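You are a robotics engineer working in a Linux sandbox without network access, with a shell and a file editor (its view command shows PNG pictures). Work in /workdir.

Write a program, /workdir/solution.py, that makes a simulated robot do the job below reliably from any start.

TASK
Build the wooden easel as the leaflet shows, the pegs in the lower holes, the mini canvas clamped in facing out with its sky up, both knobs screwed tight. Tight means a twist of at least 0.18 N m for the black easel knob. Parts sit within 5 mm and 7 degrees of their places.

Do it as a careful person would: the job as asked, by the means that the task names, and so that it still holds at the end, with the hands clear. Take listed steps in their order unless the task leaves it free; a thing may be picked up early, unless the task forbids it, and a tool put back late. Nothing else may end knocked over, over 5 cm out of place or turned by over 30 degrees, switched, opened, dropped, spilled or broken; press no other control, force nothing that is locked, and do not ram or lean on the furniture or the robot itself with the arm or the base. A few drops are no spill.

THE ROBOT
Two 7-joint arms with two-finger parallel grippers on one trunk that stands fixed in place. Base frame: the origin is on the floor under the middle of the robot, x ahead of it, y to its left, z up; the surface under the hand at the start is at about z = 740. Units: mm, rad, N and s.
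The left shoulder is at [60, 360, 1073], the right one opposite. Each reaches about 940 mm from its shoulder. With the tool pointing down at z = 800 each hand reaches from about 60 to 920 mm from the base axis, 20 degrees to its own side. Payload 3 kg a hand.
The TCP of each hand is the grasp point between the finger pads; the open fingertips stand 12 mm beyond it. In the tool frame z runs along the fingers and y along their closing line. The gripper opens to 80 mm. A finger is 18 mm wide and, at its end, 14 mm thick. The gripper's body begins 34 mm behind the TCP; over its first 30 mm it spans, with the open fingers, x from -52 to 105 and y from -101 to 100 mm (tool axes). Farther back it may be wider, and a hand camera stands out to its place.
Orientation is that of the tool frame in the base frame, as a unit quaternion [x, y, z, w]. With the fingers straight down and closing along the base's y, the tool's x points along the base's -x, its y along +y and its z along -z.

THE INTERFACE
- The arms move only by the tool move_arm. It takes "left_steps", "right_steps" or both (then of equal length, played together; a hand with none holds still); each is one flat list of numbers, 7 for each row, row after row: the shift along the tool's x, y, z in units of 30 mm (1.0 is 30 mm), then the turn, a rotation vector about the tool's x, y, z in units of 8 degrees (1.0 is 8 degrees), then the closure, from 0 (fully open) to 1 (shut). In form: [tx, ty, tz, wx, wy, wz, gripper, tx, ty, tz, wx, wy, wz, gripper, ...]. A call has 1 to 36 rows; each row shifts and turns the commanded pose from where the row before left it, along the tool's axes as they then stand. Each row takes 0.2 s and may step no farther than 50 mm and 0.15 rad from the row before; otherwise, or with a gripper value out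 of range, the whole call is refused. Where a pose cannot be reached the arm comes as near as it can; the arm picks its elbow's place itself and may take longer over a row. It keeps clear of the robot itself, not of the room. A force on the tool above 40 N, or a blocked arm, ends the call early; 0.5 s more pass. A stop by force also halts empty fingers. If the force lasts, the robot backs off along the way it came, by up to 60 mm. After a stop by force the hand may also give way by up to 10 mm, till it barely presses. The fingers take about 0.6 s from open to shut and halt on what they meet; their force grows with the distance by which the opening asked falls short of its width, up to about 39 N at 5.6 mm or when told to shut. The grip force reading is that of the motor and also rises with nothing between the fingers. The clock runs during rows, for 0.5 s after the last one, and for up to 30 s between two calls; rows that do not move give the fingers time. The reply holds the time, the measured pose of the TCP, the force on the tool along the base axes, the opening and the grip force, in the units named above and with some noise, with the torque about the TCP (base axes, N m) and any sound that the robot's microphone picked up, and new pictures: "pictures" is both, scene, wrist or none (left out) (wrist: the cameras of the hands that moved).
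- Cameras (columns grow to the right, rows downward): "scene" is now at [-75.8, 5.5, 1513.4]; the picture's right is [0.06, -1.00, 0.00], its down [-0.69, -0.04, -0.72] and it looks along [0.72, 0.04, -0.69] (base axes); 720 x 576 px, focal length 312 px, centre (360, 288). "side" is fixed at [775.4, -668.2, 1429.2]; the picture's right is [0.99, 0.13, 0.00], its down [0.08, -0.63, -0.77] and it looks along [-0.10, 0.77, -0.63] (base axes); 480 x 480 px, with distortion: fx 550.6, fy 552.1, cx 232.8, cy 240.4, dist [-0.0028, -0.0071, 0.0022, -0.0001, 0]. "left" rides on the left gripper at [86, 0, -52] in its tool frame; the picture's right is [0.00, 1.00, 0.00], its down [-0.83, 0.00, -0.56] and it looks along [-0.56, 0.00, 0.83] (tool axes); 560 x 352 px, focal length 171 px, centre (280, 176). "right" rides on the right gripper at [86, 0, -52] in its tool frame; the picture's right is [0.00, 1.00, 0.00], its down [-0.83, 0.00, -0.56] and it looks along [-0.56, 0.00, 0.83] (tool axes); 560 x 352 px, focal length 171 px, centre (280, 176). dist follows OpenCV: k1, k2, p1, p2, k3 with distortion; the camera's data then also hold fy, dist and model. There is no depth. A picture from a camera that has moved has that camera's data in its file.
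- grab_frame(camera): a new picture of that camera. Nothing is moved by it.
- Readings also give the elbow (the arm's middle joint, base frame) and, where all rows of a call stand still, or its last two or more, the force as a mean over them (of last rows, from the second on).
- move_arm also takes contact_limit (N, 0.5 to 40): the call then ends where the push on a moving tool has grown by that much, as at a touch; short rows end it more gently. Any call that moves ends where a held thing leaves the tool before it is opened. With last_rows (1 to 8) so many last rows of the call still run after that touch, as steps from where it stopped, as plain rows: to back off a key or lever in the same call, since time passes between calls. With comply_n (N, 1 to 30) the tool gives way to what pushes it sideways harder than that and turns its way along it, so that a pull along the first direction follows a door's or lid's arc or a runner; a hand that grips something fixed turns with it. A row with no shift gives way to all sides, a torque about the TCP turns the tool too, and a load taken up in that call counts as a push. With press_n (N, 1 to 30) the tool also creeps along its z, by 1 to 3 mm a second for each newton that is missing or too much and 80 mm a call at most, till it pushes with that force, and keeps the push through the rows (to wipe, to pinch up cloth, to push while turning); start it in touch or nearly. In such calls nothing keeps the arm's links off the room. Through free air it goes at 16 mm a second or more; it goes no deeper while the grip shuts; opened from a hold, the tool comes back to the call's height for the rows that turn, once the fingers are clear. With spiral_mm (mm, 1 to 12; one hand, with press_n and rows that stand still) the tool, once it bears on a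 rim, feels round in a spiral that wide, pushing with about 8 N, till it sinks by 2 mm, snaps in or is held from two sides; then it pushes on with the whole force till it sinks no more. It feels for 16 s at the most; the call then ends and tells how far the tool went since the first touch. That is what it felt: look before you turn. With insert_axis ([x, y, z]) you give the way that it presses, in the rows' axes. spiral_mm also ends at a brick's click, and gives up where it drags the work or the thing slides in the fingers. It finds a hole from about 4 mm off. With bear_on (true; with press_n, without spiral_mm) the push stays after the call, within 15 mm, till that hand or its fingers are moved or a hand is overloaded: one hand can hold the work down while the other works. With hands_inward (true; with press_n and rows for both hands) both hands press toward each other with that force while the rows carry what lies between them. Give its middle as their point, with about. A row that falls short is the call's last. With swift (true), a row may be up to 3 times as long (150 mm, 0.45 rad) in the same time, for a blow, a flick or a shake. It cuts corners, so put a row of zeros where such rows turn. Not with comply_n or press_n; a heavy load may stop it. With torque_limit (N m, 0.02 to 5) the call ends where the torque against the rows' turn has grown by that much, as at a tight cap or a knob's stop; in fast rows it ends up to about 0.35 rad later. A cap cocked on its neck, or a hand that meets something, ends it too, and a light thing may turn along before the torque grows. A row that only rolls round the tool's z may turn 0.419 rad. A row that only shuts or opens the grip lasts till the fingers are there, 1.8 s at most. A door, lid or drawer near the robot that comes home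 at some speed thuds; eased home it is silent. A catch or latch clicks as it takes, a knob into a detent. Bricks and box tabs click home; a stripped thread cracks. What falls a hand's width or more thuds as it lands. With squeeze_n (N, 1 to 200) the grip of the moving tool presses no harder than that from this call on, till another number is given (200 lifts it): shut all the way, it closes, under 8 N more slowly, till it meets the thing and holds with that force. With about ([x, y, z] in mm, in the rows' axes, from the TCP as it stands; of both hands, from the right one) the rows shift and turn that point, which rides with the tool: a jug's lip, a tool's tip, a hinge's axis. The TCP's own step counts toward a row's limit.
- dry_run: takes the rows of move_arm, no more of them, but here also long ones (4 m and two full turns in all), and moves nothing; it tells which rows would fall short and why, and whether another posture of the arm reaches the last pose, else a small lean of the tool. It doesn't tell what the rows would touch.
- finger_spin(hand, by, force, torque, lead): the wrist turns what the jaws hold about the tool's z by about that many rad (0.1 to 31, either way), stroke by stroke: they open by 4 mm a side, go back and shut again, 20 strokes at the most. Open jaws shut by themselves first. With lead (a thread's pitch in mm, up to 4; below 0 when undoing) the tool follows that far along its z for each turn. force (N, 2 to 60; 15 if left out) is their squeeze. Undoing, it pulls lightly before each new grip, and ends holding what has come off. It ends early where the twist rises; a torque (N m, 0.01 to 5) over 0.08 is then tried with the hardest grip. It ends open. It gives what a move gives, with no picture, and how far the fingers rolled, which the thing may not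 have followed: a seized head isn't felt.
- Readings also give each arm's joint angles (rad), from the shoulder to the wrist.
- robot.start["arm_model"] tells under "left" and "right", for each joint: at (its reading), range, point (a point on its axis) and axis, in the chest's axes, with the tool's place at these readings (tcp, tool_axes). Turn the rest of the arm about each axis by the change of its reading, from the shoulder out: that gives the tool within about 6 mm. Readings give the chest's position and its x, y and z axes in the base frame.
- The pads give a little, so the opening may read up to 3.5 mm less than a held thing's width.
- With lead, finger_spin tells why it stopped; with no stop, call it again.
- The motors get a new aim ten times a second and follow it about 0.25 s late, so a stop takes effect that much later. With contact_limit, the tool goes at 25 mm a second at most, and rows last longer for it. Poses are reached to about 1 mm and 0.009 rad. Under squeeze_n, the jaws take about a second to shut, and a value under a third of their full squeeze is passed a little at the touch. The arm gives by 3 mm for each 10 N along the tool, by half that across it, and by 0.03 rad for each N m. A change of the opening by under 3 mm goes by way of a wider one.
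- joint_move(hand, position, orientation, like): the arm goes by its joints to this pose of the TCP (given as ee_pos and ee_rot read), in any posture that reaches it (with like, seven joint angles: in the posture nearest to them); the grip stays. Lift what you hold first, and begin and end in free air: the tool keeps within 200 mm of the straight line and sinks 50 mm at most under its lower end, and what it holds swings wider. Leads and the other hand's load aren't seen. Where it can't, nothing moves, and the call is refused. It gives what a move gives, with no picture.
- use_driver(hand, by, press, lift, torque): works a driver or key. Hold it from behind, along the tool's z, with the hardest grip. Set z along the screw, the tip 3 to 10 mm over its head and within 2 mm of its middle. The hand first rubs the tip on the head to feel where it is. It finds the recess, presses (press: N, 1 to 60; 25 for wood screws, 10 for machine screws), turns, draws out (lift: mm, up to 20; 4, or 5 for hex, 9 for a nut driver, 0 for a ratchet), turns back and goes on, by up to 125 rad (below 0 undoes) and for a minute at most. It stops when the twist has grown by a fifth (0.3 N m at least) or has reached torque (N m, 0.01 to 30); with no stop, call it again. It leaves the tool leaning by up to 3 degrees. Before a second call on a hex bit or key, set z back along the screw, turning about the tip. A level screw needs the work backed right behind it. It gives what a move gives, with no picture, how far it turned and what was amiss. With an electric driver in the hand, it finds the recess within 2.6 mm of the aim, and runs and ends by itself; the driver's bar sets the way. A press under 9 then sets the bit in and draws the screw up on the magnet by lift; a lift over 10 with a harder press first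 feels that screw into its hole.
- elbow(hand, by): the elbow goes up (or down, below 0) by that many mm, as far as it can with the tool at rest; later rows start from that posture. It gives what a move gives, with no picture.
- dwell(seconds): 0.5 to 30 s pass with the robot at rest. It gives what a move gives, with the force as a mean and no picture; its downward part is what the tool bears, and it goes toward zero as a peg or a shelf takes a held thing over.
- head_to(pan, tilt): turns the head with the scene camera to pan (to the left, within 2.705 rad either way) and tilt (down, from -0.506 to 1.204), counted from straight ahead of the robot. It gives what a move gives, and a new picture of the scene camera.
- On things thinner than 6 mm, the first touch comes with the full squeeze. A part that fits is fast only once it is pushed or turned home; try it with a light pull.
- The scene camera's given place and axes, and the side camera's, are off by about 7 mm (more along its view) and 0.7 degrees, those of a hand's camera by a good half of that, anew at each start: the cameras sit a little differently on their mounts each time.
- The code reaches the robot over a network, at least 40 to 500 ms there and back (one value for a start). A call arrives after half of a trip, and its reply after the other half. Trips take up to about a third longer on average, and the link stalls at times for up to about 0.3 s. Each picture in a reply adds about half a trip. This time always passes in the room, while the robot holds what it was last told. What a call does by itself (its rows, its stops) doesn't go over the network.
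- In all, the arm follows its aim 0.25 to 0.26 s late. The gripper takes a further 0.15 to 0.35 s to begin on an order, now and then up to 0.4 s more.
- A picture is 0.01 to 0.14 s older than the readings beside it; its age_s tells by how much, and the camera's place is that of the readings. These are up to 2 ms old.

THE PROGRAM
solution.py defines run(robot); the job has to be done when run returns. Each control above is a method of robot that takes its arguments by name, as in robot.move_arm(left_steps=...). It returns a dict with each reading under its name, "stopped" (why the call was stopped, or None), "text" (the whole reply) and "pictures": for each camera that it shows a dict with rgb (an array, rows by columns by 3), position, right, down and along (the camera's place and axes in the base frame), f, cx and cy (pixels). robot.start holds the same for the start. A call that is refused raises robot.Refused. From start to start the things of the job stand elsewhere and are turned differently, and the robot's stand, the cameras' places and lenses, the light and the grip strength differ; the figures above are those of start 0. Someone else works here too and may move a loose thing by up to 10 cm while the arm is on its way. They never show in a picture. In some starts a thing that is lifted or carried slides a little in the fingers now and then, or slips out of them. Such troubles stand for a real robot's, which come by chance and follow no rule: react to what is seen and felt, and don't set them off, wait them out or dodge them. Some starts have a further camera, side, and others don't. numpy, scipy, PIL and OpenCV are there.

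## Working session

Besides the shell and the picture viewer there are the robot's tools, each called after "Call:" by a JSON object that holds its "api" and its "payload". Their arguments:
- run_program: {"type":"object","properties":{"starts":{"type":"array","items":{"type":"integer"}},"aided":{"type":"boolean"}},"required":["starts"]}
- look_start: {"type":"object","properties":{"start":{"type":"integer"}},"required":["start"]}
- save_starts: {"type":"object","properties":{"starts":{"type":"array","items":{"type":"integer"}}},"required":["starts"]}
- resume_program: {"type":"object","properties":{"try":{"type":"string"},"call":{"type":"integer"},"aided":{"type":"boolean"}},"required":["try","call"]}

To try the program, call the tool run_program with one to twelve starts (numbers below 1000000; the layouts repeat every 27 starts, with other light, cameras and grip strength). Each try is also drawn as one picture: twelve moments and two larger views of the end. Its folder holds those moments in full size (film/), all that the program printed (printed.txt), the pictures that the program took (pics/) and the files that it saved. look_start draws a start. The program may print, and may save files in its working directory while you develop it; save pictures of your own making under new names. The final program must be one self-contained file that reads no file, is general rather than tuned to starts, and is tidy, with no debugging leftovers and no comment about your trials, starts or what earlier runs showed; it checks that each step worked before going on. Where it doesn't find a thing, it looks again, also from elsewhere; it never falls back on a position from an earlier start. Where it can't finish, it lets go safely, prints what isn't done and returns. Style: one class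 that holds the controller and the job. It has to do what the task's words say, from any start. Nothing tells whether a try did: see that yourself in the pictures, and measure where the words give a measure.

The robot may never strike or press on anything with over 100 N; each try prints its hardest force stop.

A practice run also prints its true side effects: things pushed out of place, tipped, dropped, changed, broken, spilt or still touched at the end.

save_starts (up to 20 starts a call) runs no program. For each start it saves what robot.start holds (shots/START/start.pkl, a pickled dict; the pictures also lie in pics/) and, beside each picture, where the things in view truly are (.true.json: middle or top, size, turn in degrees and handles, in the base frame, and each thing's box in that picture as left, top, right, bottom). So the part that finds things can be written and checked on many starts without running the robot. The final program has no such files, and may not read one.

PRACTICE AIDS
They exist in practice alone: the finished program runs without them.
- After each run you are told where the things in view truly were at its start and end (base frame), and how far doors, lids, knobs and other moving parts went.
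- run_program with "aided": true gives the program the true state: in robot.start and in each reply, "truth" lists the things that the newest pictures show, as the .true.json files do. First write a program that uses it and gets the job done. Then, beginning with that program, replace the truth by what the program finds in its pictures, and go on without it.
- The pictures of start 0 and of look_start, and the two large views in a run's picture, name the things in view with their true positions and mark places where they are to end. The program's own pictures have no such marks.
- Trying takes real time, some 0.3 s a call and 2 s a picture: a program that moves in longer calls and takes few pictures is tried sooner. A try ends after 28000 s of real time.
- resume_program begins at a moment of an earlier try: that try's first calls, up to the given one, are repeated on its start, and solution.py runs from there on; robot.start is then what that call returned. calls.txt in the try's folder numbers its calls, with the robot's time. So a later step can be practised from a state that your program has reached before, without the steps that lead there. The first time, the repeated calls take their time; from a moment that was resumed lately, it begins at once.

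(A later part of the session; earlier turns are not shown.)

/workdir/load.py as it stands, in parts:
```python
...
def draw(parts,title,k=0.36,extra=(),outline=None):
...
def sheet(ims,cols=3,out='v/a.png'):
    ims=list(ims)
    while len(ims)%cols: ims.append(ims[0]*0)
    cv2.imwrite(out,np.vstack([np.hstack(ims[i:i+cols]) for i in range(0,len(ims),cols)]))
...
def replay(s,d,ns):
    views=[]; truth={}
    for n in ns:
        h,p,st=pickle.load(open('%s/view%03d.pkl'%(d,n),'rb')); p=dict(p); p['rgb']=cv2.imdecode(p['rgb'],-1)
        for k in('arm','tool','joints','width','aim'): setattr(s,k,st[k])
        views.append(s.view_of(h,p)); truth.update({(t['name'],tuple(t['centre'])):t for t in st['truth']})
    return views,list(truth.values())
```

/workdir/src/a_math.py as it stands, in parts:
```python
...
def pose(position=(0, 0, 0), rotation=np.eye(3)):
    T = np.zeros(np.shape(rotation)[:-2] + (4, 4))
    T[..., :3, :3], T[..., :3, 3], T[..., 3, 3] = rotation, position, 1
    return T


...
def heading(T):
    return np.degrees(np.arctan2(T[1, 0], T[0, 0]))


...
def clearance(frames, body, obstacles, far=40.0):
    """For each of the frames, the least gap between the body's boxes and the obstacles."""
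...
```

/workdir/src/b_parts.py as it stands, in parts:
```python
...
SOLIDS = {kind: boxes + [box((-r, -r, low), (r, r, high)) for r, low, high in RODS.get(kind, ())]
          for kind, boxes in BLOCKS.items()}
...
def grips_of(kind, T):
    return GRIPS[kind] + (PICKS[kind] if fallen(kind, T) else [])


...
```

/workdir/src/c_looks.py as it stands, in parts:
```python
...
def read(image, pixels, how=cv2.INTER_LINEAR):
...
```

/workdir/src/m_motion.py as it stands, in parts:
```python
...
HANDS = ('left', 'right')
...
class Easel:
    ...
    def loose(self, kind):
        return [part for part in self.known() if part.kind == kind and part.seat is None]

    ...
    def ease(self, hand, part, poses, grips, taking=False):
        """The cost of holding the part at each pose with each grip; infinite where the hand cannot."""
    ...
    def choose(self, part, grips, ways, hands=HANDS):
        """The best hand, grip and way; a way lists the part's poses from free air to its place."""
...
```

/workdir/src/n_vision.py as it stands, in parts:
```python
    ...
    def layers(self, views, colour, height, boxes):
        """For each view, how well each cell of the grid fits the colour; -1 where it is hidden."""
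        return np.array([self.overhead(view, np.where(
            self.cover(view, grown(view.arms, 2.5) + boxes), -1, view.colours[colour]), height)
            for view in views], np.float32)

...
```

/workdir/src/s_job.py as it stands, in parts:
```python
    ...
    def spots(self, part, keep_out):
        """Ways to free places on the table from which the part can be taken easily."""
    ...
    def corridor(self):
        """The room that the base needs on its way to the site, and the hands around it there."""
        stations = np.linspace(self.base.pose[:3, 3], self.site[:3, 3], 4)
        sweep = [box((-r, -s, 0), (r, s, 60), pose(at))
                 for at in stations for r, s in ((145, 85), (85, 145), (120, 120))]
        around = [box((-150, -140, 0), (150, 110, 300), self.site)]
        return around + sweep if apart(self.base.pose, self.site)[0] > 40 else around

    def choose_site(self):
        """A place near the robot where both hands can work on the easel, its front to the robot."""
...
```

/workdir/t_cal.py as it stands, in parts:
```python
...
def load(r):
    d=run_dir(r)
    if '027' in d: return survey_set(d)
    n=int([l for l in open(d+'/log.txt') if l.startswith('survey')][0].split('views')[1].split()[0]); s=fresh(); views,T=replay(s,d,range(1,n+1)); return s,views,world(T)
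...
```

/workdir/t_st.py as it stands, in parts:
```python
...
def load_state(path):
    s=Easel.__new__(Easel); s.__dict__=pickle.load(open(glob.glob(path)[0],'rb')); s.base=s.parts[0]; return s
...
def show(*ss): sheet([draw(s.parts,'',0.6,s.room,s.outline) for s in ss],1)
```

```bash
cd /workdir && export OMP_NUM_THREADS=1 OPENBLAS_NUM_THREADS=1 && cat > t_220.py <<'E'
exec(open('t_st.py').read())
s=load_state('runs/043_start220/task1.pkl'); s2=load_state('runs/043_start220/trouble156.pkl')
show(s,s2)
for p in s.parts: print(p.kind,p.pose[:3,3].round(),round(heading(p.pose)))
s.choose_site(); print(s.site[:3,3])
cor=s.corridor()
for p in s.loose('upright'):
    print('in way',clearance(p.pose,SOLIDS[p.kind],cor)[0])
    grips=grips_of(p.kind,p.pose)
    for h in HANDS:
        e=s.ease(h,p,[p.pose],grips,True)[0]; print(h,[(int(g.cost),int(c)) for g,c in zip(grips,e) if c<np.inf])
    sp=s.spots(p,cor); print('spots',[(w.poses[-1][:2,3].round(),round(heading(w.poses[-1])),round(w.cost)) for w in sp])
    print(s.choose(p,grips,sp) is not None)
E
python t_220.py
```

```text
base [755.   5. 740.] -98
trough [588. 270. 740.] 97
ledge [699. 293. 740.] -86
clamp [797. 282. 740.] -83
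canvas [ 866. -300.  752.] -64
stand [ 866. -300.  740.] -64
knob [ 650. -325.  772.] 0
knob [ 677. -365.  772.] -1
block [ 639. -308.  740.] -55
upright [629. 129. 748.] 90
upright [589. 150. 748.] 90
crown [904. 203. 740.] 88
peg [ 747. -167.  740.] 0
peg [906. -90. 740.] 0
[610. -10. 740.]
in way -16.000000000000025
left []
right []
spots []
False
in way -16.00000000000003
left []
right []
spots []
False
```

View /workdir/v/a.png

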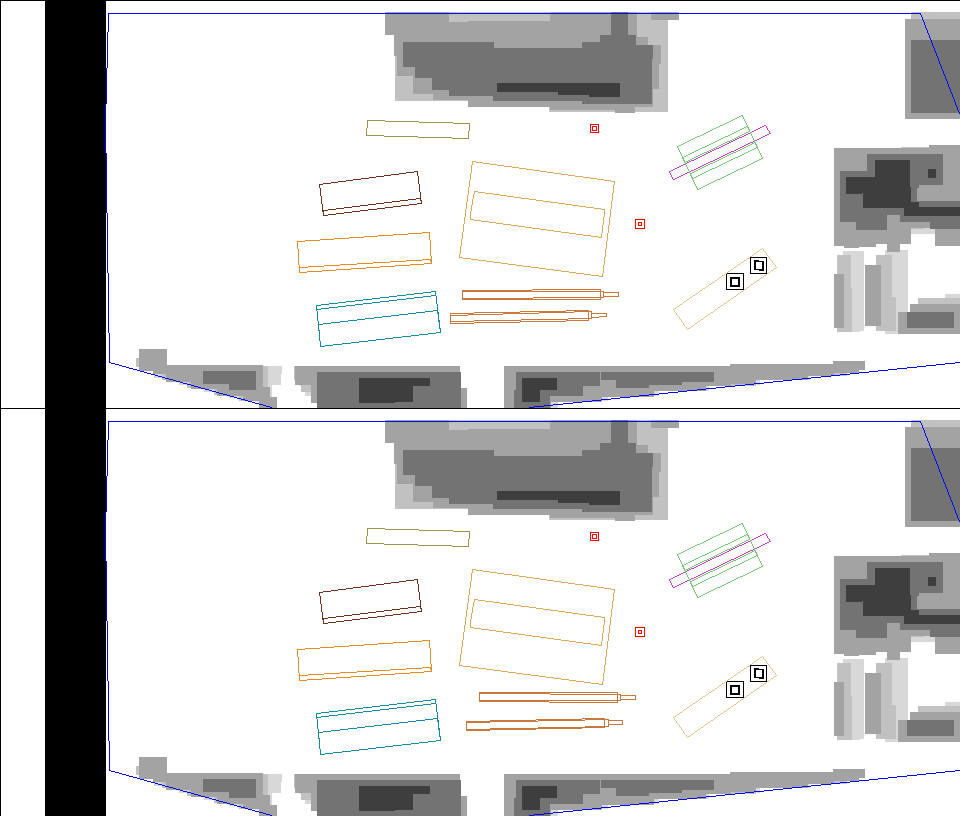

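```bash
cd /workdir && sed -n 1,300p src/n_vision.py
```

```text
    # ------------------------------------------------------------ pictures

    def look(self, hand):
        return self.view_of(hand, self.robot.grab_frame(camera=hand)['pictures'][hand])

    def peer(self, hand, points, wishes):
        """Looks at the points from near by, about along one of the wished directions."""
        self.opening[hand] = 80.0
        cameras = pose(np.mean(points, 0)) @ SIGHTS
        tools, eyes = cameras @ inverse(CAMERA), cameras[:, :3, 3]
        screens = self.room + self.arm_boxes(OTHER[hand]) + self.solids(self.known(), CORES)
        costs = (np.degrees(np.arccos(0.999 * (cameras[:, :3, 2] @ unit(wishes).T).max(1)))
                 + 0.25 * np.linalg.norm(SIGHTS[:, :3, 3], axis=1) + 25 * tools[:, 2, 2]
                 + 90 * np.mean([hidden(point, eyes, screens) for point in points], 0))
        free = np.nonzero(clearance(tools, self.body(hand), self.obstacles(hand) + TABLETOP) > 20)[0]
        best = free[np.argsort(costs[free])[:150]]
        Q, room = self.postures(hand, tools[best])
        effort = 6 * np.abs(Q - self.joints[hand]).sum(2) - 60 * np.minimum(room, 0.4)
        costs = costs[best] + np.where(room > 0.2, effort, np.inf).min(1)
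        for tool in tools[best[np.argsort(costs)[:12:2]]]:
            trial = self.imagine()
            if trial.glide(hand, [tool]) and trial.way_out(hand):
                self.travel(hand, tool)
                break
        view = self.look(hand)
        self.rest(hand)
        return view

    def view_of(self, hand, picture):
        axes = Rotation.from_matrix(np.c_[picture['right'], picture['down'], picture['along']])
        view = SimpleNamespace(
            hand=hand, given=pose(picture['position'], axes.as_matrix()), f=picture['f'],
            centre=np.array([picture['cx'], picture['cy']]) - 0.5, image=picture['rgb'].astype(np.float32),
            arms=self.arm_boxes(OTHER[hand])
            + placed(self.tool[hand], grown(PALM[:1] + finger_boxes(self.width[hand]), 1.5)))
        tone = tones(view.image)
        if hand not in self.table_tone:
            spots = lattice([box((520, -600, TABLE), (950, 700, TABLE))], (25, 70, 1))
            spots = spots[self.in_sight(view, spots, view.arms)]
            self.table_tone[hand] = usual_tone(read(tone, self.project(view, spots)))
        tone -= self.table_tone[hand]
        view.colours = colour_maps(tone - table_light(tone))
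        return view

    def camera(self, view):
        return view.given @ self.mounting[view.hand]

    def project(self, view, points):
        local = apply(inverse(self.camera(view)), points)
        return view.centre + view.f * local[:, :2] / np.maximum(local[:, 2:], 1e-3)

    def in_sight(self, view, points, blockers, margin=2):
        pixels = self.project(view, points)
        seen = ((pixels > margin) & (pixels < np.array(view.image.shape[1::-1]) - 1 - margin)).all(1)
        seen[seen] = ~hidden(self.camera(view)[:3, 3], points[seen], blockers)
        return seen

    def cover(self, view, boxes):
        """The pixels that the boxes fill."""
        mask, camera = np.zeros(view.image.shape[:2], np.uint8), self.camera(view)
        for solid in boxes:
            points = lattice([solid], np.maximum(4, solid[1] // 25).astype(int))
            points = points[(points - camera[:3, 3]) @ camera[:3, 2] > 5]
            if len(points):
                cv2.fillConvexPoly(mask, cv2.convexHull(self.project(view, points).round().astype(np.int32)), 1)
        return mask

    def blockers(self, view, part):
        """What may hide the part in this view."""
        eye = self.camera(view)[:3, 3]
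        boxes = view.arms + grown(self.solids(self.known([part]), CORES), -0.4)
        points = apply(part.pose, lattice(SOLIDS[part.kind]))
        rays = np.linspace(eye, points.mean(0), 12)
        spread = np.linalg.norm(points - points.mean(0), axis=1).max() * np.linspace(0, 1, 12)
        near = (point_gaps(rays, boxes).T < spread + np.linalg.norm(rays[1] - eye)).any(1)
        return list(itertools.compress(boxes, near))

    # ------------------------------------------------------------ fitting the parts to the pictures

    def traces(self, views, parts, margin=7):
        """The points on the parts' edges that each view should show, a margin of pixels from its border."""
        traces = []
        for view, part in itertools.product(views, parts):
            eye = apply(inverse(part.pose), self.camera(view)[:3, 3])
            distance = point_gaps(eye, SOLIDS[part.kind]).min()
            points, directions = edge_points(part.kind, eye, max(1.2, 2.5 * distance / view.f))
            seen = ~hidden(eye, points, grown(CORES[part.kind], -0.4))
            seen[seen] = self.in_sight(view, apply(part.pose, points[seen]), self.blockers(view, part), margin)
            if seen.sum() > 3:
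                traces.append(SimpleNamespace(view=view, part=part, points=points[seen],
                                              directions=directions[seen]))
        return traces

    def measure(self, traces, freedoms, reach):
        """Edge strengths across the traces, and how far each freedom would move them (pixels)."""
        strengths, effects = [], []
        for trace in traces:
            view, camera = trace.view, self.camera(trace.view)
            points = apply(trace.part.pose, trace.points)
            pixels = self.project(view, points)
            ahead = self.project(view, apply(trace.part.pose, trace.points + trace.directions))
            normals = unit((ahead - pixels + 1e-9)[:, ::-1] * (1, -1))
            depth = (points - camera[:3, 3]) @ camera[:3, 2:3]
            slope = np.c_[view.f * normals, -((pixels - view.centre) * normals).sum(1)] / depth
            stride = np.maximum(1, 0.65 * np.linalg.norm(slope, axis=1, keepdims=True))    # coarser near by
            offsets, strength = contrast(view.image, pixels, stride * normals, reach)
            slope = slope / stride @ camera[:3, :3].T
            columns = [np.zeros((len(points), 0))]
            for freedom in freedoms:
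                if freedom.hand:
                    sign, frame = -(freedom.hand == view.hand), camera
                else:
                    sign, frame = any(trace.part is part for part in freedom.parts), freedom.frame
                lever = np.cross(points - frame[:3, 3], slope)
                columns.append(sign * np.c_[slope @ frame[:3, :3], lever @ frame[:3, :3]] * freedom.spread)
            strengths.append(strength)
            effects.append(np.hstack(columns))
        return offsets, np.concatenate(strengths), np.concatenate(effects)

    def freedom(self, parts, frame, shifts, degrees, hand=None):
        """Lets the parts, or a hand's camera, move by about so much along and about frame's axes."""
        return SimpleNamespace(parts=parts, frame=frame, hand=hand, used=np.zeros(6),
                               spread=np.r_[shifts, np.radians(degrees)].astype(float))

    def sliding(self, parts, mm, degrees):
        """The freedom of things that stand on the table."""
        return self.freedom(parts, pose(middle_of(parts[0].kind, parts[0].pose)), (mm, mm, 0), (0, 0, degrees))

    def tumbling(self, part, mm):
        """The freedom of a part that leans on something."""
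        middle, half = bulk(part.kind)
        return self.freedom([part], part.pose @ middle, (mm, mm, mm), np.degrees(mm / np.sqrt(half @ half - half ** 2)))

    def wobble(self):
        """The freedoms for what is left of the cameras' errors."""
        return [self.freedom([], None, (0.7, 0.7, 0.7), (0.15, 0.15, 0.15), hand) for hand in HANDS]

    def use(self, freedom, amounts):
        freedom.used += amounts
        step = twist(amounts * freedom.spread)
        if freedom.hand:
            self.mounting[freedom.hand] = self.mounting[freedom.hand] @ step
        for part in freedom.parts:
            part.pose = rigid(freedom.frame @ step @ inverse(freedom.frame) @ part.pose)

    def scan(self, traces, freedom):
        """Tries a grid over the three weightiest motions of a freedom, then each of them finely."""
        offsets, strength, effect = self.measure(traces, [freedom], 10)
        rows = np.nonzero(effect.any(1))[0]
        if not len(rows):
            return
        strength, effect = np.sqrt(np.minimum(strength[rows], 0.5)), effect[rows]

        def best(trials, weights):
            rows = np.nonzero(weights > 0.2)[0]
            rows = rows[::len(rows) // 900 + 1]
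            index = np.clip(np.round(2 * (trials @ effect[rows].T - offsets[0])), 0, len(offsets) - 1)
            merit = strength[rows, index.astype(int)] @ weights[rows] + 1
            return trials[np.argmax(merit * (1 - 0.006 * ((trials + freedom.used) ** 2).sum(1)))]

        sizes = np.sqrt((effect ** 2).mean(0))
        motions, axes = np.argsort(-sizes)[:3], [np.zeros(1)] * 6
        for i in motions:
            half = int(min(7, np.ceil(3 * sizes[i])))
            axes[i] = np.arange(-half, half + 1) * 2.5 / max(half, 1)
        amounts = best(np.array(list(itertools.product(*axes))), np.ones(len(rows)))
        for i in motions[sizes[motions] > 0]:
            trials = np.where(np.arange(6) == i, np.linspace(-2.5, 2.5, 41)[:, None], amounts)
            amounts = best(trials, np.abs(effect[:, i]) / np.abs(effect[:, i]).max())
        self.use(freedom, amounts)

    def fit(self, views, freedoms, parts=(), scan=()):
        """Moves the parts and cameras till their edges lie on those in the pictures.

        Freedoms given under scan are first searched coarsely."""
        parts = {id(part): part for group in (parts, *(f.parts for f in freedoms)) for part in group}
        traces = self.traces(views, parts.values())
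        if not traces:
            return
        for freedom in scan:
            self.scan(traces, freedom)
        for reach in (2.5, 2, 2, 1.5, 1.5):
            offsets, strength, effect = self.measure(traces, freedoms, reach)
            miss, height = nearest_edge(offsets, strength)
            weight = ramp(height, 0.02, 0.15) / (1 + (3 * miss / reach) ** 2)
            used = np.concatenate([freedom.used for freedom in freedoms])
            amounts = np.linalg.solve(effect.T @ (weight[:, None] * effect) + np.eye(len(used)),
                                      effect.T @ (weight * miss) - used)
            for freedom, amount in zip(freedoms, amounts.reshape(-1, 6)):
                self.use(freedom, amount)

    def share(self, views, part, points, colour, facing=None):
        """The share of these points of the part that show the colour; None if hardly any is seen."""
        values = []
        for view in views:
            eye = apply(inverse(part.pose), self.camera(view)[:3, 3])
            if facing is None or unit(eye - points.mean(0)) @ facing > 0.2:
                seen = apply(part.pose, points)
                seen = seen[self.in_sight(view, seen, self.blockers(view, part))]
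                values += list(read(view.colours[colour], self.project(view, seen)).ravel())
        return np.mean(values) if len(values) >= 8 else None

    def support(self, views, part):
        """How well the views bear out the part at its pose, from 0 to 1: by the share of it that
        shows in the right colour, and the share found of its edges and of those that fix it lengthwise."""
        colour = COLOUR[part.kind]
        patches = [(lattice([bulk(part.kind)], (7, 3, 7), 2.5), colour)] + PAINTING * (part.kind == 'canvas')
        shares = [share for patch in patches if (share := self.share(views, part, *patch)) is not None]
        traces = self.traces(views, [part], 11)
        if not traces or not shares:
            return 0.0
        lengthwise = self.freedom([part], part.pose, np.eye(3)[bulk(part.kind)[1].argmax()], (0, 0, 0))
        offsets, strength, effect = self.measure(traces, [lengthwise], 2)
        miss, height = nearest_edge(offsets, strength)
        found = ramp(height, 0.02, 0.1) * ramp(np.abs(miss), 1.3, 0.6)
        weights = ramp(np.abs(effect).sum(1), 0.05, 0.25)
        ends = (found @ weights + 3 * found.mean()) / (weights.sum() + 3)
        alone = 1.0
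        if part.kind in HALOS and part.seat is None:
            alone = ramp(self.share(views, part, HALOS[part.kind], colour) or 0, 0.7, 0.3)
        return alone * ramp(np.mean(shares), 0.15, 0.85) * min(ends, found.mean()) * len(found) / (len(found) + 20)

    # ------------------------------------------------------------ finding the parts

    def overhead(self, view, image, height):
        """An image of the view laid on the grid of the table at a height; -1 where it shows nothing."""
        inward = inverse(self.camera(view))
        plane = np.c_[CELL * inward[:3, :2], apply(inward, (*GRID_CORNER, TABLE + height))]
        lens = np.array([[view.f, 0, view.centre[0]], [0, view.f, view.centre[1]], [0, 0, 1]])
        laid = cv2.warpPerspective(image, lens @ plane, GRID_SIZE, borderValue=-1,
                                   flags=cv2.INTER_NEAREST | cv2.WARP_INVERSE_MAP)
        columns, rows = np.meshgrid(*map(np.arange, GRID_SIZE), sparse=True)
        return np.where(plane[2, 0] * columns + plane[2, 1] * rows + plane[2, 2] > 10, laid, -1)

    def layers(self, views, colour, height, boxes):
        """For each view, how well each cell of the grid fits the colour; -1 where it is hidden."""
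        return np.array([self.overhead(view, np.where(
            self.cover(view, grown(view.arms, 2.5) + boxes), -1, view.colours[colour]), height)
            for view in views], np.float32)

    def footprint(self, boxes):
        """The cells of the grid that lie under the boxes."""
        mask = np.zeros(GRID_SIZE[::-1], np.uint8)
        for solid in boxes:
            cells = (lattice([solid])[:, :2] - GRID_CORNER) / CELL
            cv2.fillConvexPoly(mask, cv2.convexHull(cells.round().astype(np.int32)), 1)
        return mask

    def map_table(self, views):
        """Finds the table's outline."""
        layers = self.layers(views, 'thing', 1, [])
        bare = ((layers >= 0) & (layers < 0.3)).any(0).astype(np.uint8)
        _, labels, sizes, _ = cv2.connectedComponentsWithStats(cv2.erode(bare, np.ones((5, 5))))
        largest = labels == 1 + np.argmax(sizes[1:, cv2.CC_STAT_AREA])
        outline = cv2.approxPolyDP(cv2.convexHull(cv2.findNonZero(largest.astype(np.uint8))), 2, True)
        self.on_table = cv2.dilate(cv2.fillConvexPoly(0 * bare, outline, 1), np.ones((5, 5)))
        self.outline = GRID_CORNER + CELL * outline[:, 0]

    def map_room(self, views):
        """Puts boxes round whatever else is on the table: where no view sees through to bare table."""
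        known = grown(self.solids(self.known()), 5)
        left = self.outline[:, 1].max()
        self.room = [box((0, left, TABLE), (1400, left + 100, 1700))]     # a wall may stand at the table's end
        allowed = cv2.erode(self.on_table, np.ones((11, 11)), borderValue=1)
        allowed[:, GRID_SIZE[0] // 2:] = 1
        allowed &= 1 - self.footprint(grown(known, 8))
        for low, high in ((3, 25), (25, 55), (55, 95), (95, 160), (160, 230), (230, 300)):
            layers = self.layers(views, 'thing', low, known + grown(self.room[:1], 20))
            filled = (layers > 0.7).any(0) & ~((layers >= 0) & (layers < 0.3)).any(0) & (allowed > 0)
            filled = cv2.morphologyEx(filled.astype(np.uint8), cv2.MORPH_OPEN, np.ones((5, 5)))
            allowed &= cv2.erode(filled, np.ones((11, 11))) if low > 50 else cv2.dilate(filled, np.ones((31, 31)))
            for tile in tiles(filled):
                near, far = GRID_CORNER + CELL * (np.reshape(tile, (2, 2)) - 0.5)
                self.room.append(box((*near, TABLE), (*far, TABLE + high)))
        if not self.missing():
            self.clutter = self.room

    def guesses(self, views, part, rest):
        """Poses in which the part may be lying in this way."""
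        boxes = above(grown(self.solids(self.known([part])), 1.5), TABLE + rest.height - 6)
        layers = self.layers(views, rest.colour or COLOUR[part.kind], rest.height, boxes)
        seen = layers >= 0
        evidence = ((layers * seen).sum(0) / (seen.sum(0) + 0.15 * len(views) ** 0.5)) ** 2 * self.on_table
        places = rectangles(evidence.astype(np.float32), rest.length / CELL, rest.width / CELL,
                            3 if rest.length > 60 else 7)
        return [shift(*(GRID_CORNER + CELL * np.array([column, row])), TABLE) @ turn(Z, angle) @ frame
                for column, row, angle in places for frame in rest.frames]

    def volume(self, views, part):
        """For each cell above the table: 1 where the part's colour fills it, -1 where not, 0 if it is hidden."""
        colour, alike, others = COLOUR[part.kind], grown(self.clutter, 3) + grown(self.room[:1], 20), []
        for other in self.known([part]):
            share = self.share(views, other, lattice([bulk(other.kind)], (5, 3, 3), 2.5), colour) or 0
            (alike if share > 0.25 else others).extend(grown(self.solids([other]), 1.5))
        views = [copy.copy(view) for view in views]
        for view in views:
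            view.colours = {colour: np.where(self.cover(view, alike), -1, view.colours[colour])}
        volume = []
        for height in np.arange(0.5, 26) * LAYER:
```

```bash
cd /workdir && export OMP_NUM_THREADS=1 OPENBLAS_NUM_THREADS=1 && cat > t_220.py <<'E'
exec(open('t_st.py').read())
ims=[]
for n in range(1,13):
    h,p,st=pickle.load(open('runs/043_start220/view%03d.pkl'%n,'rb')); ims.append(cv2.resize(cv2.imdecode(p['rgb'],-1)[...,::-1],None,fx=.8,fy=.8))
sheet(ims,3)
E
python t_220.py
```

```text
(no output)
```

View /workdir/v/a.png

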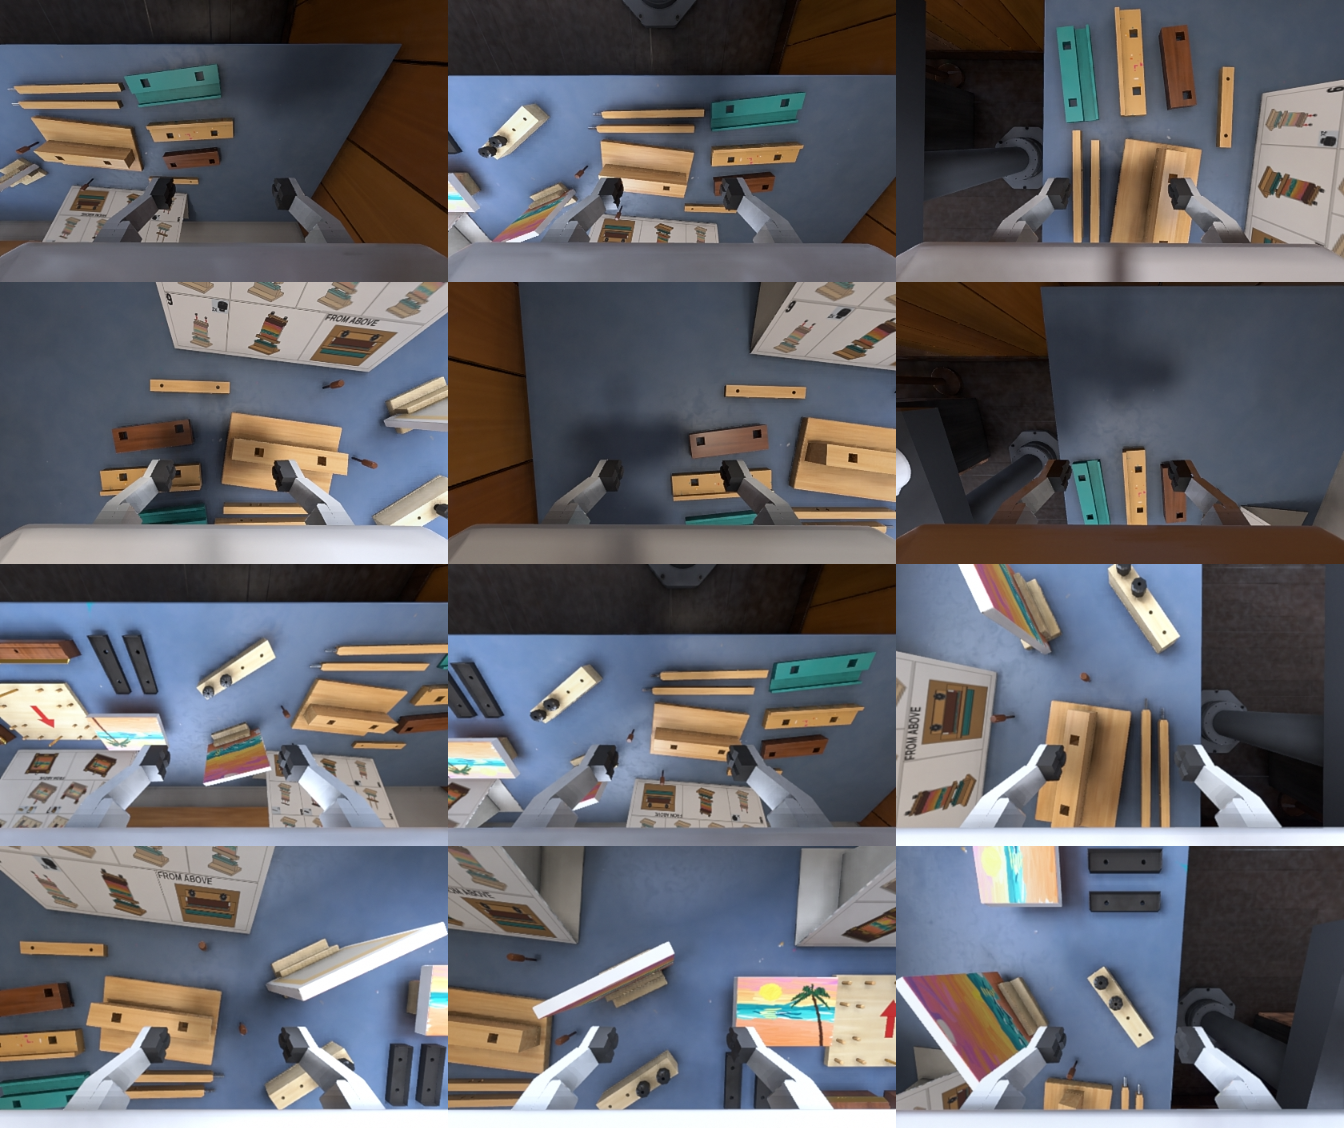

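```bash
cd /workdir && sed -n 300,454p src/n_vision.py; grep -n "def colour_maps" -A32 src/c_looks.py; grep -n "def tones" -A45 src/c_looks.py
```

```text
        for height in np.arange(0.5, 26) * LAYER:
            layers = self.layers(views, colour, height, above(others, TABLE + height))
            count = (layers >= 0).sum(0)
            filled = 2 * ramp(np.maximum(layers, 0).sum(0) / np.maximum(count, 1), 0.2, 0.9) ** 2 - 1
            volume.append(np.where(self.on_table, filled * count / (count + 2), -1).astype(np.float32))
        return np.pad(volume, 1, constant_values=-1)

    def fallen_poses(self, views, part):
        """Poses, however tilted, in which the part rests on something and fills the space that shows its colour."""
        rng, volume, points = np.random.default_rng(self.surveys), self.volume(views, part), filling(part.kind)
        centring, spacing = pose(-points.mean(0)), np.array([CELL, CELL, LAYER])
        points, cores = apply(centring, points), placed(centring, CORES[part.kind])
        origin, others = np.r_[GRID_CORNER, TABLE + LAYER / 2] - spacing, self.solids(self.known([part]), CORES)

        def filled(poses):
            cells = (apply_all(poses, points) - origin) / spacing
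            return map_coordinates(volume, cells.T[::-1], order=1, mode='nearest').mean(0)

        def merit(poses):
            return filled(poses) + 0.06 * clearance(poses, cores, others + TABLETOP, 0) - 0.01 * poses[:, 2, 3]

        cells = np.argwhere(volume > 0.15)[:, ::-1]
        if not len(cells):
            return []
        turns = (Rotation.from_rotvec(rng.uniform(0, np.pi / 2, (2400, 1)) * Z)
                 * Rotation.concatenate([Rotation.create_group('O')] * 100))
        places = origin + spacing * rng.choice(cells, 2400) - turns.apply(rng.choice(points, 2400))
        best = climb(pose(places, turns.as_matrix()), merit, 1.7 * points.std(0), rng)
        return list(best[filled(best) > 0.03][:3] @ centring)

    def floor_under(self, point):
        line = np.linspace(point, (*point[:2], TABLE - 1), 400)
        return line[np.argmax(point_gaps(line, self.solids(self.known(), CORES) + TABLETOP).min(1) < 0)]

    def examine(self, part, T):
        """Looks at a small part from near by, to tell which way up it lies."""
        part.pose, middle = None, middle_of(part.kind, T)
        hand, floor = 'left' if middle[1] > 0 else 'right', self.floor_under(middle)
        views = [self.peer(hand, [middle], [wish]) for wish in ((1, 0, -0.8), (0, -OUTWARD[hand], -0.6))]
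        lies = [shift(), turn(Y, 180)] + [turn(Z, angle) @ turn(Y, 90) for angle in ROUND]
        return self.best_of(views, part, [grounded(part.kind, lie, floor) for lie in lies], 3.5, 8, SURE)

    def recover(self, views, part):
        """Searches for a part that has been moved or has fallen, perhaps into its place."""
        step = next((step for step in STEPS if not self.is_done(step)), STEPS[0])
        screwed = part.kind != 'knob' or part.step is step
        if step.kind == part.kind and screwed and self.sits(views, part, step, SURE):
            return
        best = self.search(views, part), part.pose
        if part.kind in SPINS:
            poses, best = [part.pose] * bool(best[0]) + self.fallen_poses(views, part), (0, None)
            for T in poses:
                if best[0] < 0.6:
                    best = max(best, (self.examine(part, T), part.pose), key=lambda found: found[0])
        elif best[0] < 0.75:
            middle = pose(filling(part.kind).mean(0))
            rolls = (0, 90, 180, 270) if part.kind == 'upright' else (0, 180)
            poses = [T @ middle @ turn(X, over) @ turn(Z, roll) @ inverse(middle)
                     for T in self.fallen_poses(views, part) for over in (0, 180) for roll in rolls]
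            if self.best_of(views, part, [T for T in poses if T[2, 2] > -0.6], 3, least=max(best[0] + 0.05, FOUND)):
                return
        part.pose = best[1]

    def hints(self, part):
        """The stand is likely to be under the canvas, and the block under the knobs."""
        if part.kind == 'stand':
            return [canvas.pose @ shift(z=TABLE - canvas.pose[2, 3]) for canvas in self.loose('canvas')]
        knobs = [knob.pose[:2, 3] for knob in self.loose('knob')] * (part.kind == 'block')
        return [shift(*a, TABLE) @ turn(Z, np.degrees(np.arctan2(*(b - a)[::-1]))) @ shift(-20)
                for a, b in itertools.permutations(knobs, 2)]

    def best_of(self, views, part, poses, mm=2.5, degrees=1.5, least=FOUND):
        """Fits the part from each of the poses and keeps the one that the views bear out best."""
        others, mounting = self.solids(self.known(self.group(part))), self.mounting
        best = least, None
        for T in poses:
            if clearance(T, [bulk(part.kind)], others)[0] > -mm - 2:
                self.place(part, T)
                level = np.abs(T[2, :3]).max() > 0.99999
                freedom = self.sliding(self.group(part), mm, degrees) if level else self.tumbling(part, mm)
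                self.mounting = dict(mounting)
                self.fit(views, [freedom, *self.wobble()], scan=[freedom])
                merit = self.support(views, part)
                if merit > best[0]:
                    best = merit, part.pose
        self.mounting = mounting
        self.place(part, best[1])
        return best[0] if part.pose is not None else 0

    def search(self, views, part):
        self.place(part, None)
        poses = [T for rest in RESTS[part.kind] for T in self.guesses(views, part, rest)]
        return self.best_of(views, part, self.hints(part) + poses, least=KNOB_FOUND if part.kind == 'knob' else FOUND)

    def calibrate(self, views):
        """Finds how the cameras sit on the hands, together with the places of the known parts."""
        for _ in range(8 * bool(self.known())):
            cameras = [self.freedom([], None, (4, 4, 6), (0.5, 0.5, 0.5), hand) for hand in HANDS]
            freedoms = cameras + [self.sliding([part], 3, 2) for part in self.known()]
            self.fit(views, freedoms, scan=freedoms)
            if max(np.abs(camera.used).max() for camera in cameras) < 0.1:
                break

    def find_bearings(self, views):
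        """Finds the base and, by it, how the cameras sit, if need be from several guesses at that."""
        best = 0, None, self.mounting
        for x, y in 5 * np.array(FEELING[:7]):
            self.mounting = {hand: shift(x * OUTWARD[hand], y * OUTWARD[hand]) for hand in HANDS}
            if self.search(views, self.base):
                self.calibrate(views)
                found = self.support(views, self.base), self.base.pose, self.mounting
                best = max(best, found, key=lambda each: each[0])
            if best[0] > 0.72:
                break
        _, self.base.pose, self.mounting = best

    def recognise(self, views):
        """Checks the parts that are known, and searches for the others."""
        first = not self.known()
        if first:
            self.map_table(views)
            self.find_bearings(views)
            for part in self.parts:
                self.search(views, part)
            self.calibrate(views)
            self.map_table(views)
        for part in self.known():
            if part.seat is None:
                self.best_of(views, part, [part.pose])
        for part in self.parts:
            if part.pose is None and part.seat is None:
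                plain = first or self.base.pose is None or part.kind in FIXTURES
                (self.search if plain else self.recover)(views, part)
        self.map_room(views)

    def survey(self):
        """Looks over the whole table with both hands, each time from somewhat different places."""
        views = []
        nudge = 25 * self.surveys ** 0.5 * apply(turn(Z, 137 * self.surveys), X)
        self.surveys += 1
        self.rest('right')
        for hand in HANDS:
            self.opening[hand] = 80.0
            for x, y, height, bearing, tilt in STATIONS[hand]:
                station = shift(x, y, TABLE + height) @ turn(Z, bearing) @ DOWN @ turn(Y, tilt) @ shift(-86, 0, 52)
                for by in (nudge, nudge + 90 * OUTWARD[hand] * Y, (-40, 0, 100)):
                    goal = moved(station, by)
                    roomy = clearance(goal, self.body(hand), self.obstacles(hand))[0] > 20
                    path = roomy and self.route(hand, goal)
                    if path:
                        self.go(hand, path)
                        views.append(self.look(hand))
                        break
            self.rest(hand)
        self.recognise(views)
73:def colour_maps(tone):
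74-    """How well each pixel fits each kind of surface, from its tones relative to the table's."""
75-    a, b, light = tone.transpose(2, 0, 1)
76-    warm, red = a - b, a + 0.72 * b
77-    thing = ramp(oddness(tone), 0.08, 0.15)
78-    grey = thing * ramp(warm, 0.7, 0.5) * ramp(np.abs(red), 0.14, 0.08)
79-    teal, dark = ramp(a, -0.15, -0.3), ramp(warm, 0.25, 0.45) * ramp(red, 0.05, 0.11)
80-    return {'thing': thing, 'teal': teal, 'dark': dark, 'plain': (1 - teal) * (1 - dark),
81-            'wood': ramp(warm, 0.35, 0.5) * ramp(red, 0.11, 0.05) * ramp(red, -0.25, -0.18),
82-            'black': grey * ramp(light, 0.2, -0.1), 'white': grey * ramp(light, -0.1, 0.2)}
83-
84-
85-def read(image, pixels, how=cv2.INTER_LINEAR):
86-    pixels = np.atleast_2d(pixels).astype(np.float32)
87-    shape = pixels.shape[:-1]
88-    if pixels.size == 0:
89-        return np.zeros(shape + image.shape[2:], np.float32)
90-    values = cv2.remap(image, pixels.reshape(len(pixels), -1, 2), None, how, borderMode=cv2.BORDER_REPLICATE)
91-    return values.reshape(shape + image.shape[2:])
92-
93-
94-def contrast(image, pixels, normals, reach):
95-    """Offsets along the normals, in half pixels, and the strength of an edge at each."""
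96-    offsets = np.arange(-reach - 0.5, reach + 0.75, 0.5)
97-    line = pixels[:, None] + offsets[:, None] * normals[:, None]
98-    aside = normals[:, None, ::-1] * (0.8, -0.8)
99-    colours = sum(read(image, line + k * aside, cv2.INTER_CUBIC) for k in (-1, 0, 1)) / 3
100-    change = np.linalg.norm(colours[:, 2:] - colours[:, :-2], axis=2)
101-    return offsets[1:-1], change / (colours.mean((1, 2))[:, None] + 40)
102-
103-
104-def nearest_edge(offsets, strength):
105-    """For each line of strengths, the place of its likeliest peak and the peak's height."""
40:def tones(image):
41-    """Red and blue against green, and the brightness, all as logarithms."""
42-    red, green, blue = np.log(cv2.GaussianBlur(image, (0, 0), 0.7) + 10).transpose(2, 0, 1)
43-    return np.dstack([red - green, blue - green, green])
44-
45-
46-def usual_tone(samples):
47-    """The commonest of the tones; where that surface lies in several lights, as it is in the warmest."""
48-    distances = np.linalg.norm(samples[:, None, :2] - samples[:, :2], axis=2)
49-    counts = (distances < 0.04).sum(1)
50-    common = (counts > 0.4 * counts.max()) & (distances[counts.argmax()] < 0.2)
51-    warmest = np.where(common, samples[:, 0] - samples[:, 1], -np.inf).argmax()
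52-    return np.median(samples[distances[warmest] < 0.07], 0)
53-
54-
55-def oddness(tone):
56-    """How far tones, relative to the table's, are from those of the table under the same or a cooler light."""
57-    a, b = tone[..., 0], tone[..., 1]
58-    return np.hypot(a + b, np.maximum(a - b, 0)) / 2 ** 0.5
59-
60-
61-def table_light(tone):
62-    """The table's tones all over a picture, as they change with the light that falls on it."""
63-    small = cv2.resize(tone, None, fx=0.25, fy=0.25, interpolation=cv2.INTER_NEAREST)
64-    light = np.zeros_like(small)
65-    for _ in range(3):
66-        table = (oddness(small - light) < 0.055).astype(np.float32)
67-        usual = np.median(small[table > 0], 0) if table.mean() > 0.05 else np.zeros(3, np.float32)
68-        weights = cv2.GaussianBlur(table, (0, 0), 7)[..., None]
69-        light = (cv2.GaussianBlur(small * table[..., None], (0, 0), 7) + 0.1 * usual) / (weights + 0.1)
70-    return cv2.resize(light, tone.shape[1::-1])
71-
72-
73-def colour_maps(tone):
74-    """How well each pixel fits each kind of surface, from its tones relative to the table's."""
75-    a, b, light = tone.transpose(2, 0, 1)
76-    warm, red = a - b, a + 0.72 * b
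77-    thing = ramp(oddness(tone), 0.08, 0.15)
78-    grey = thing * ramp(warm, 0.7, 0.5) * ramp(np.abs(red), 0.14, 0.08)
79-    teal, dark = ramp(a, -0.15, -0.3), ramp(warm, 0.25, 0.45) * ramp(red, 0.05, 0.11)
80-    return {'thing': thing, 'teal': teal, 'dark': dark, 'plain': (1 - teal) * (1 - dark),
81-            'wood': ramp(warm, 0.35, 0.5) * ramp(red, 0.11, 0.05) * ramp(red, -0.25, -0.18),
82-            'black': grey * ramp(light, 0.2, -0.1), 'white': grey * ramp(light, -0.1, 0.2)}
83-
84-
85-def read(image, pixels, how=cv2.INTER_LINEAR):
```

```bash
cd /workdir && export OMP_NUM_THREADS=1 OPENBLAS_NUM_THREADS=1 && cat > t_220.py <<'E'
exec(open('t_st.py').read())
ims=[]
for d in sorted(glob.glob('runs/04[23]_start*')):
    s=load_state(d+'/task1.pkl'); o=s.outline
    print(d[-3:],int(d[-3:])%27,'x',o[:,0].min(),o[:,0].max(),'y',o[:,1].min(),o[:,1].max(),'front boxes',sum(M[0,3]<520 for M,h in s.room))
    ims.append(draw(s.parts,d[-3:],0.25,s.room,s.outline))
sheet(ims,4,'v/b.png')
s=load_state('runs/043_start220/task1.pkl'); views,_=replay(s,'runs/043_start220',range(1,13))
L=s.layers(views,'thing',1,[]); b=((L>=0)&(L<0.3)).sum(0); n=(L>=0).sum(0)
cv2.imwrite('v/a.png',np.vstack([(b>0).T*255,(b*30).T.clip(0,255),(255*b/np.maximum(n,1)).T]).astype(np.uint8)[::-1,::-1])
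E
python t_220.py
```

```text
200 11 x 512.0 1098.0 y -700.0 720.0 front boxes 0
201 12 x 512.0 1098.0 y -700.0 722.0 front boxes 0
202 13 x 514.0 1098.0 y -700.0 720.0 front boxes 0
203 14 x 516.0 1098.0 y -700.0 720.0 front boxes 0
204 15 x 514.0 1098.0 y -700.0 718.0 front boxes 0
205 16 x 512.0 1098.0 y -700.0 722.0 front boxes 0
206 17 x 558.0 1098.0 y -700.0 822.0 front boxes 0
207 18 x 514.0 1098.0 y -700.0 720.0 front boxes 0
208 19 x 516.0 1098.0 y -700.0 718.0 front boxes 0
209 20 x 514.0 1098.0 y -700.0 718.0 front boxes 0
210 21 x 516.0 1098.0 y -700.0 770.0 front boxes 0
211 22 x 514.0 1098.0 y -700.0 820.0 front boxes 0
212 23 x 512.0 1098.0 y -700.0 724.0 front boxes 0
213 24 x 512.0 1098.0 y -700.0 722.0 front boxes 0
214 25 x 514.0 1098.0 y -700.0 720.0 front boxes 0
215 26 x 512.0 1098.0 y -700.0 720.0 front boxes 0
216 0 x 512.0 1098.0 y -700.0 770.0 front boxes 0
217 1 x 514.0 1098.0 y -700.0 724.0 front boxes 0
218 2 x 512.0 1098.0 y -700.0 720.0 front boxes 0
219 3 x 510.0 1098.0 y -700.0 722.0 front boxes 0
220 4 x 440.0 1098.0 y -700.0 724.0 front boxes 82
221 5 x 512.0 1098.0 y -700.0 722.0 front boxes 0
222 6 x 512.0 1098.0 y -700.0 720.0 front boxes 0
223 7 x 514.0 1098.0 y -700.0 722.0 front boxes 0
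```

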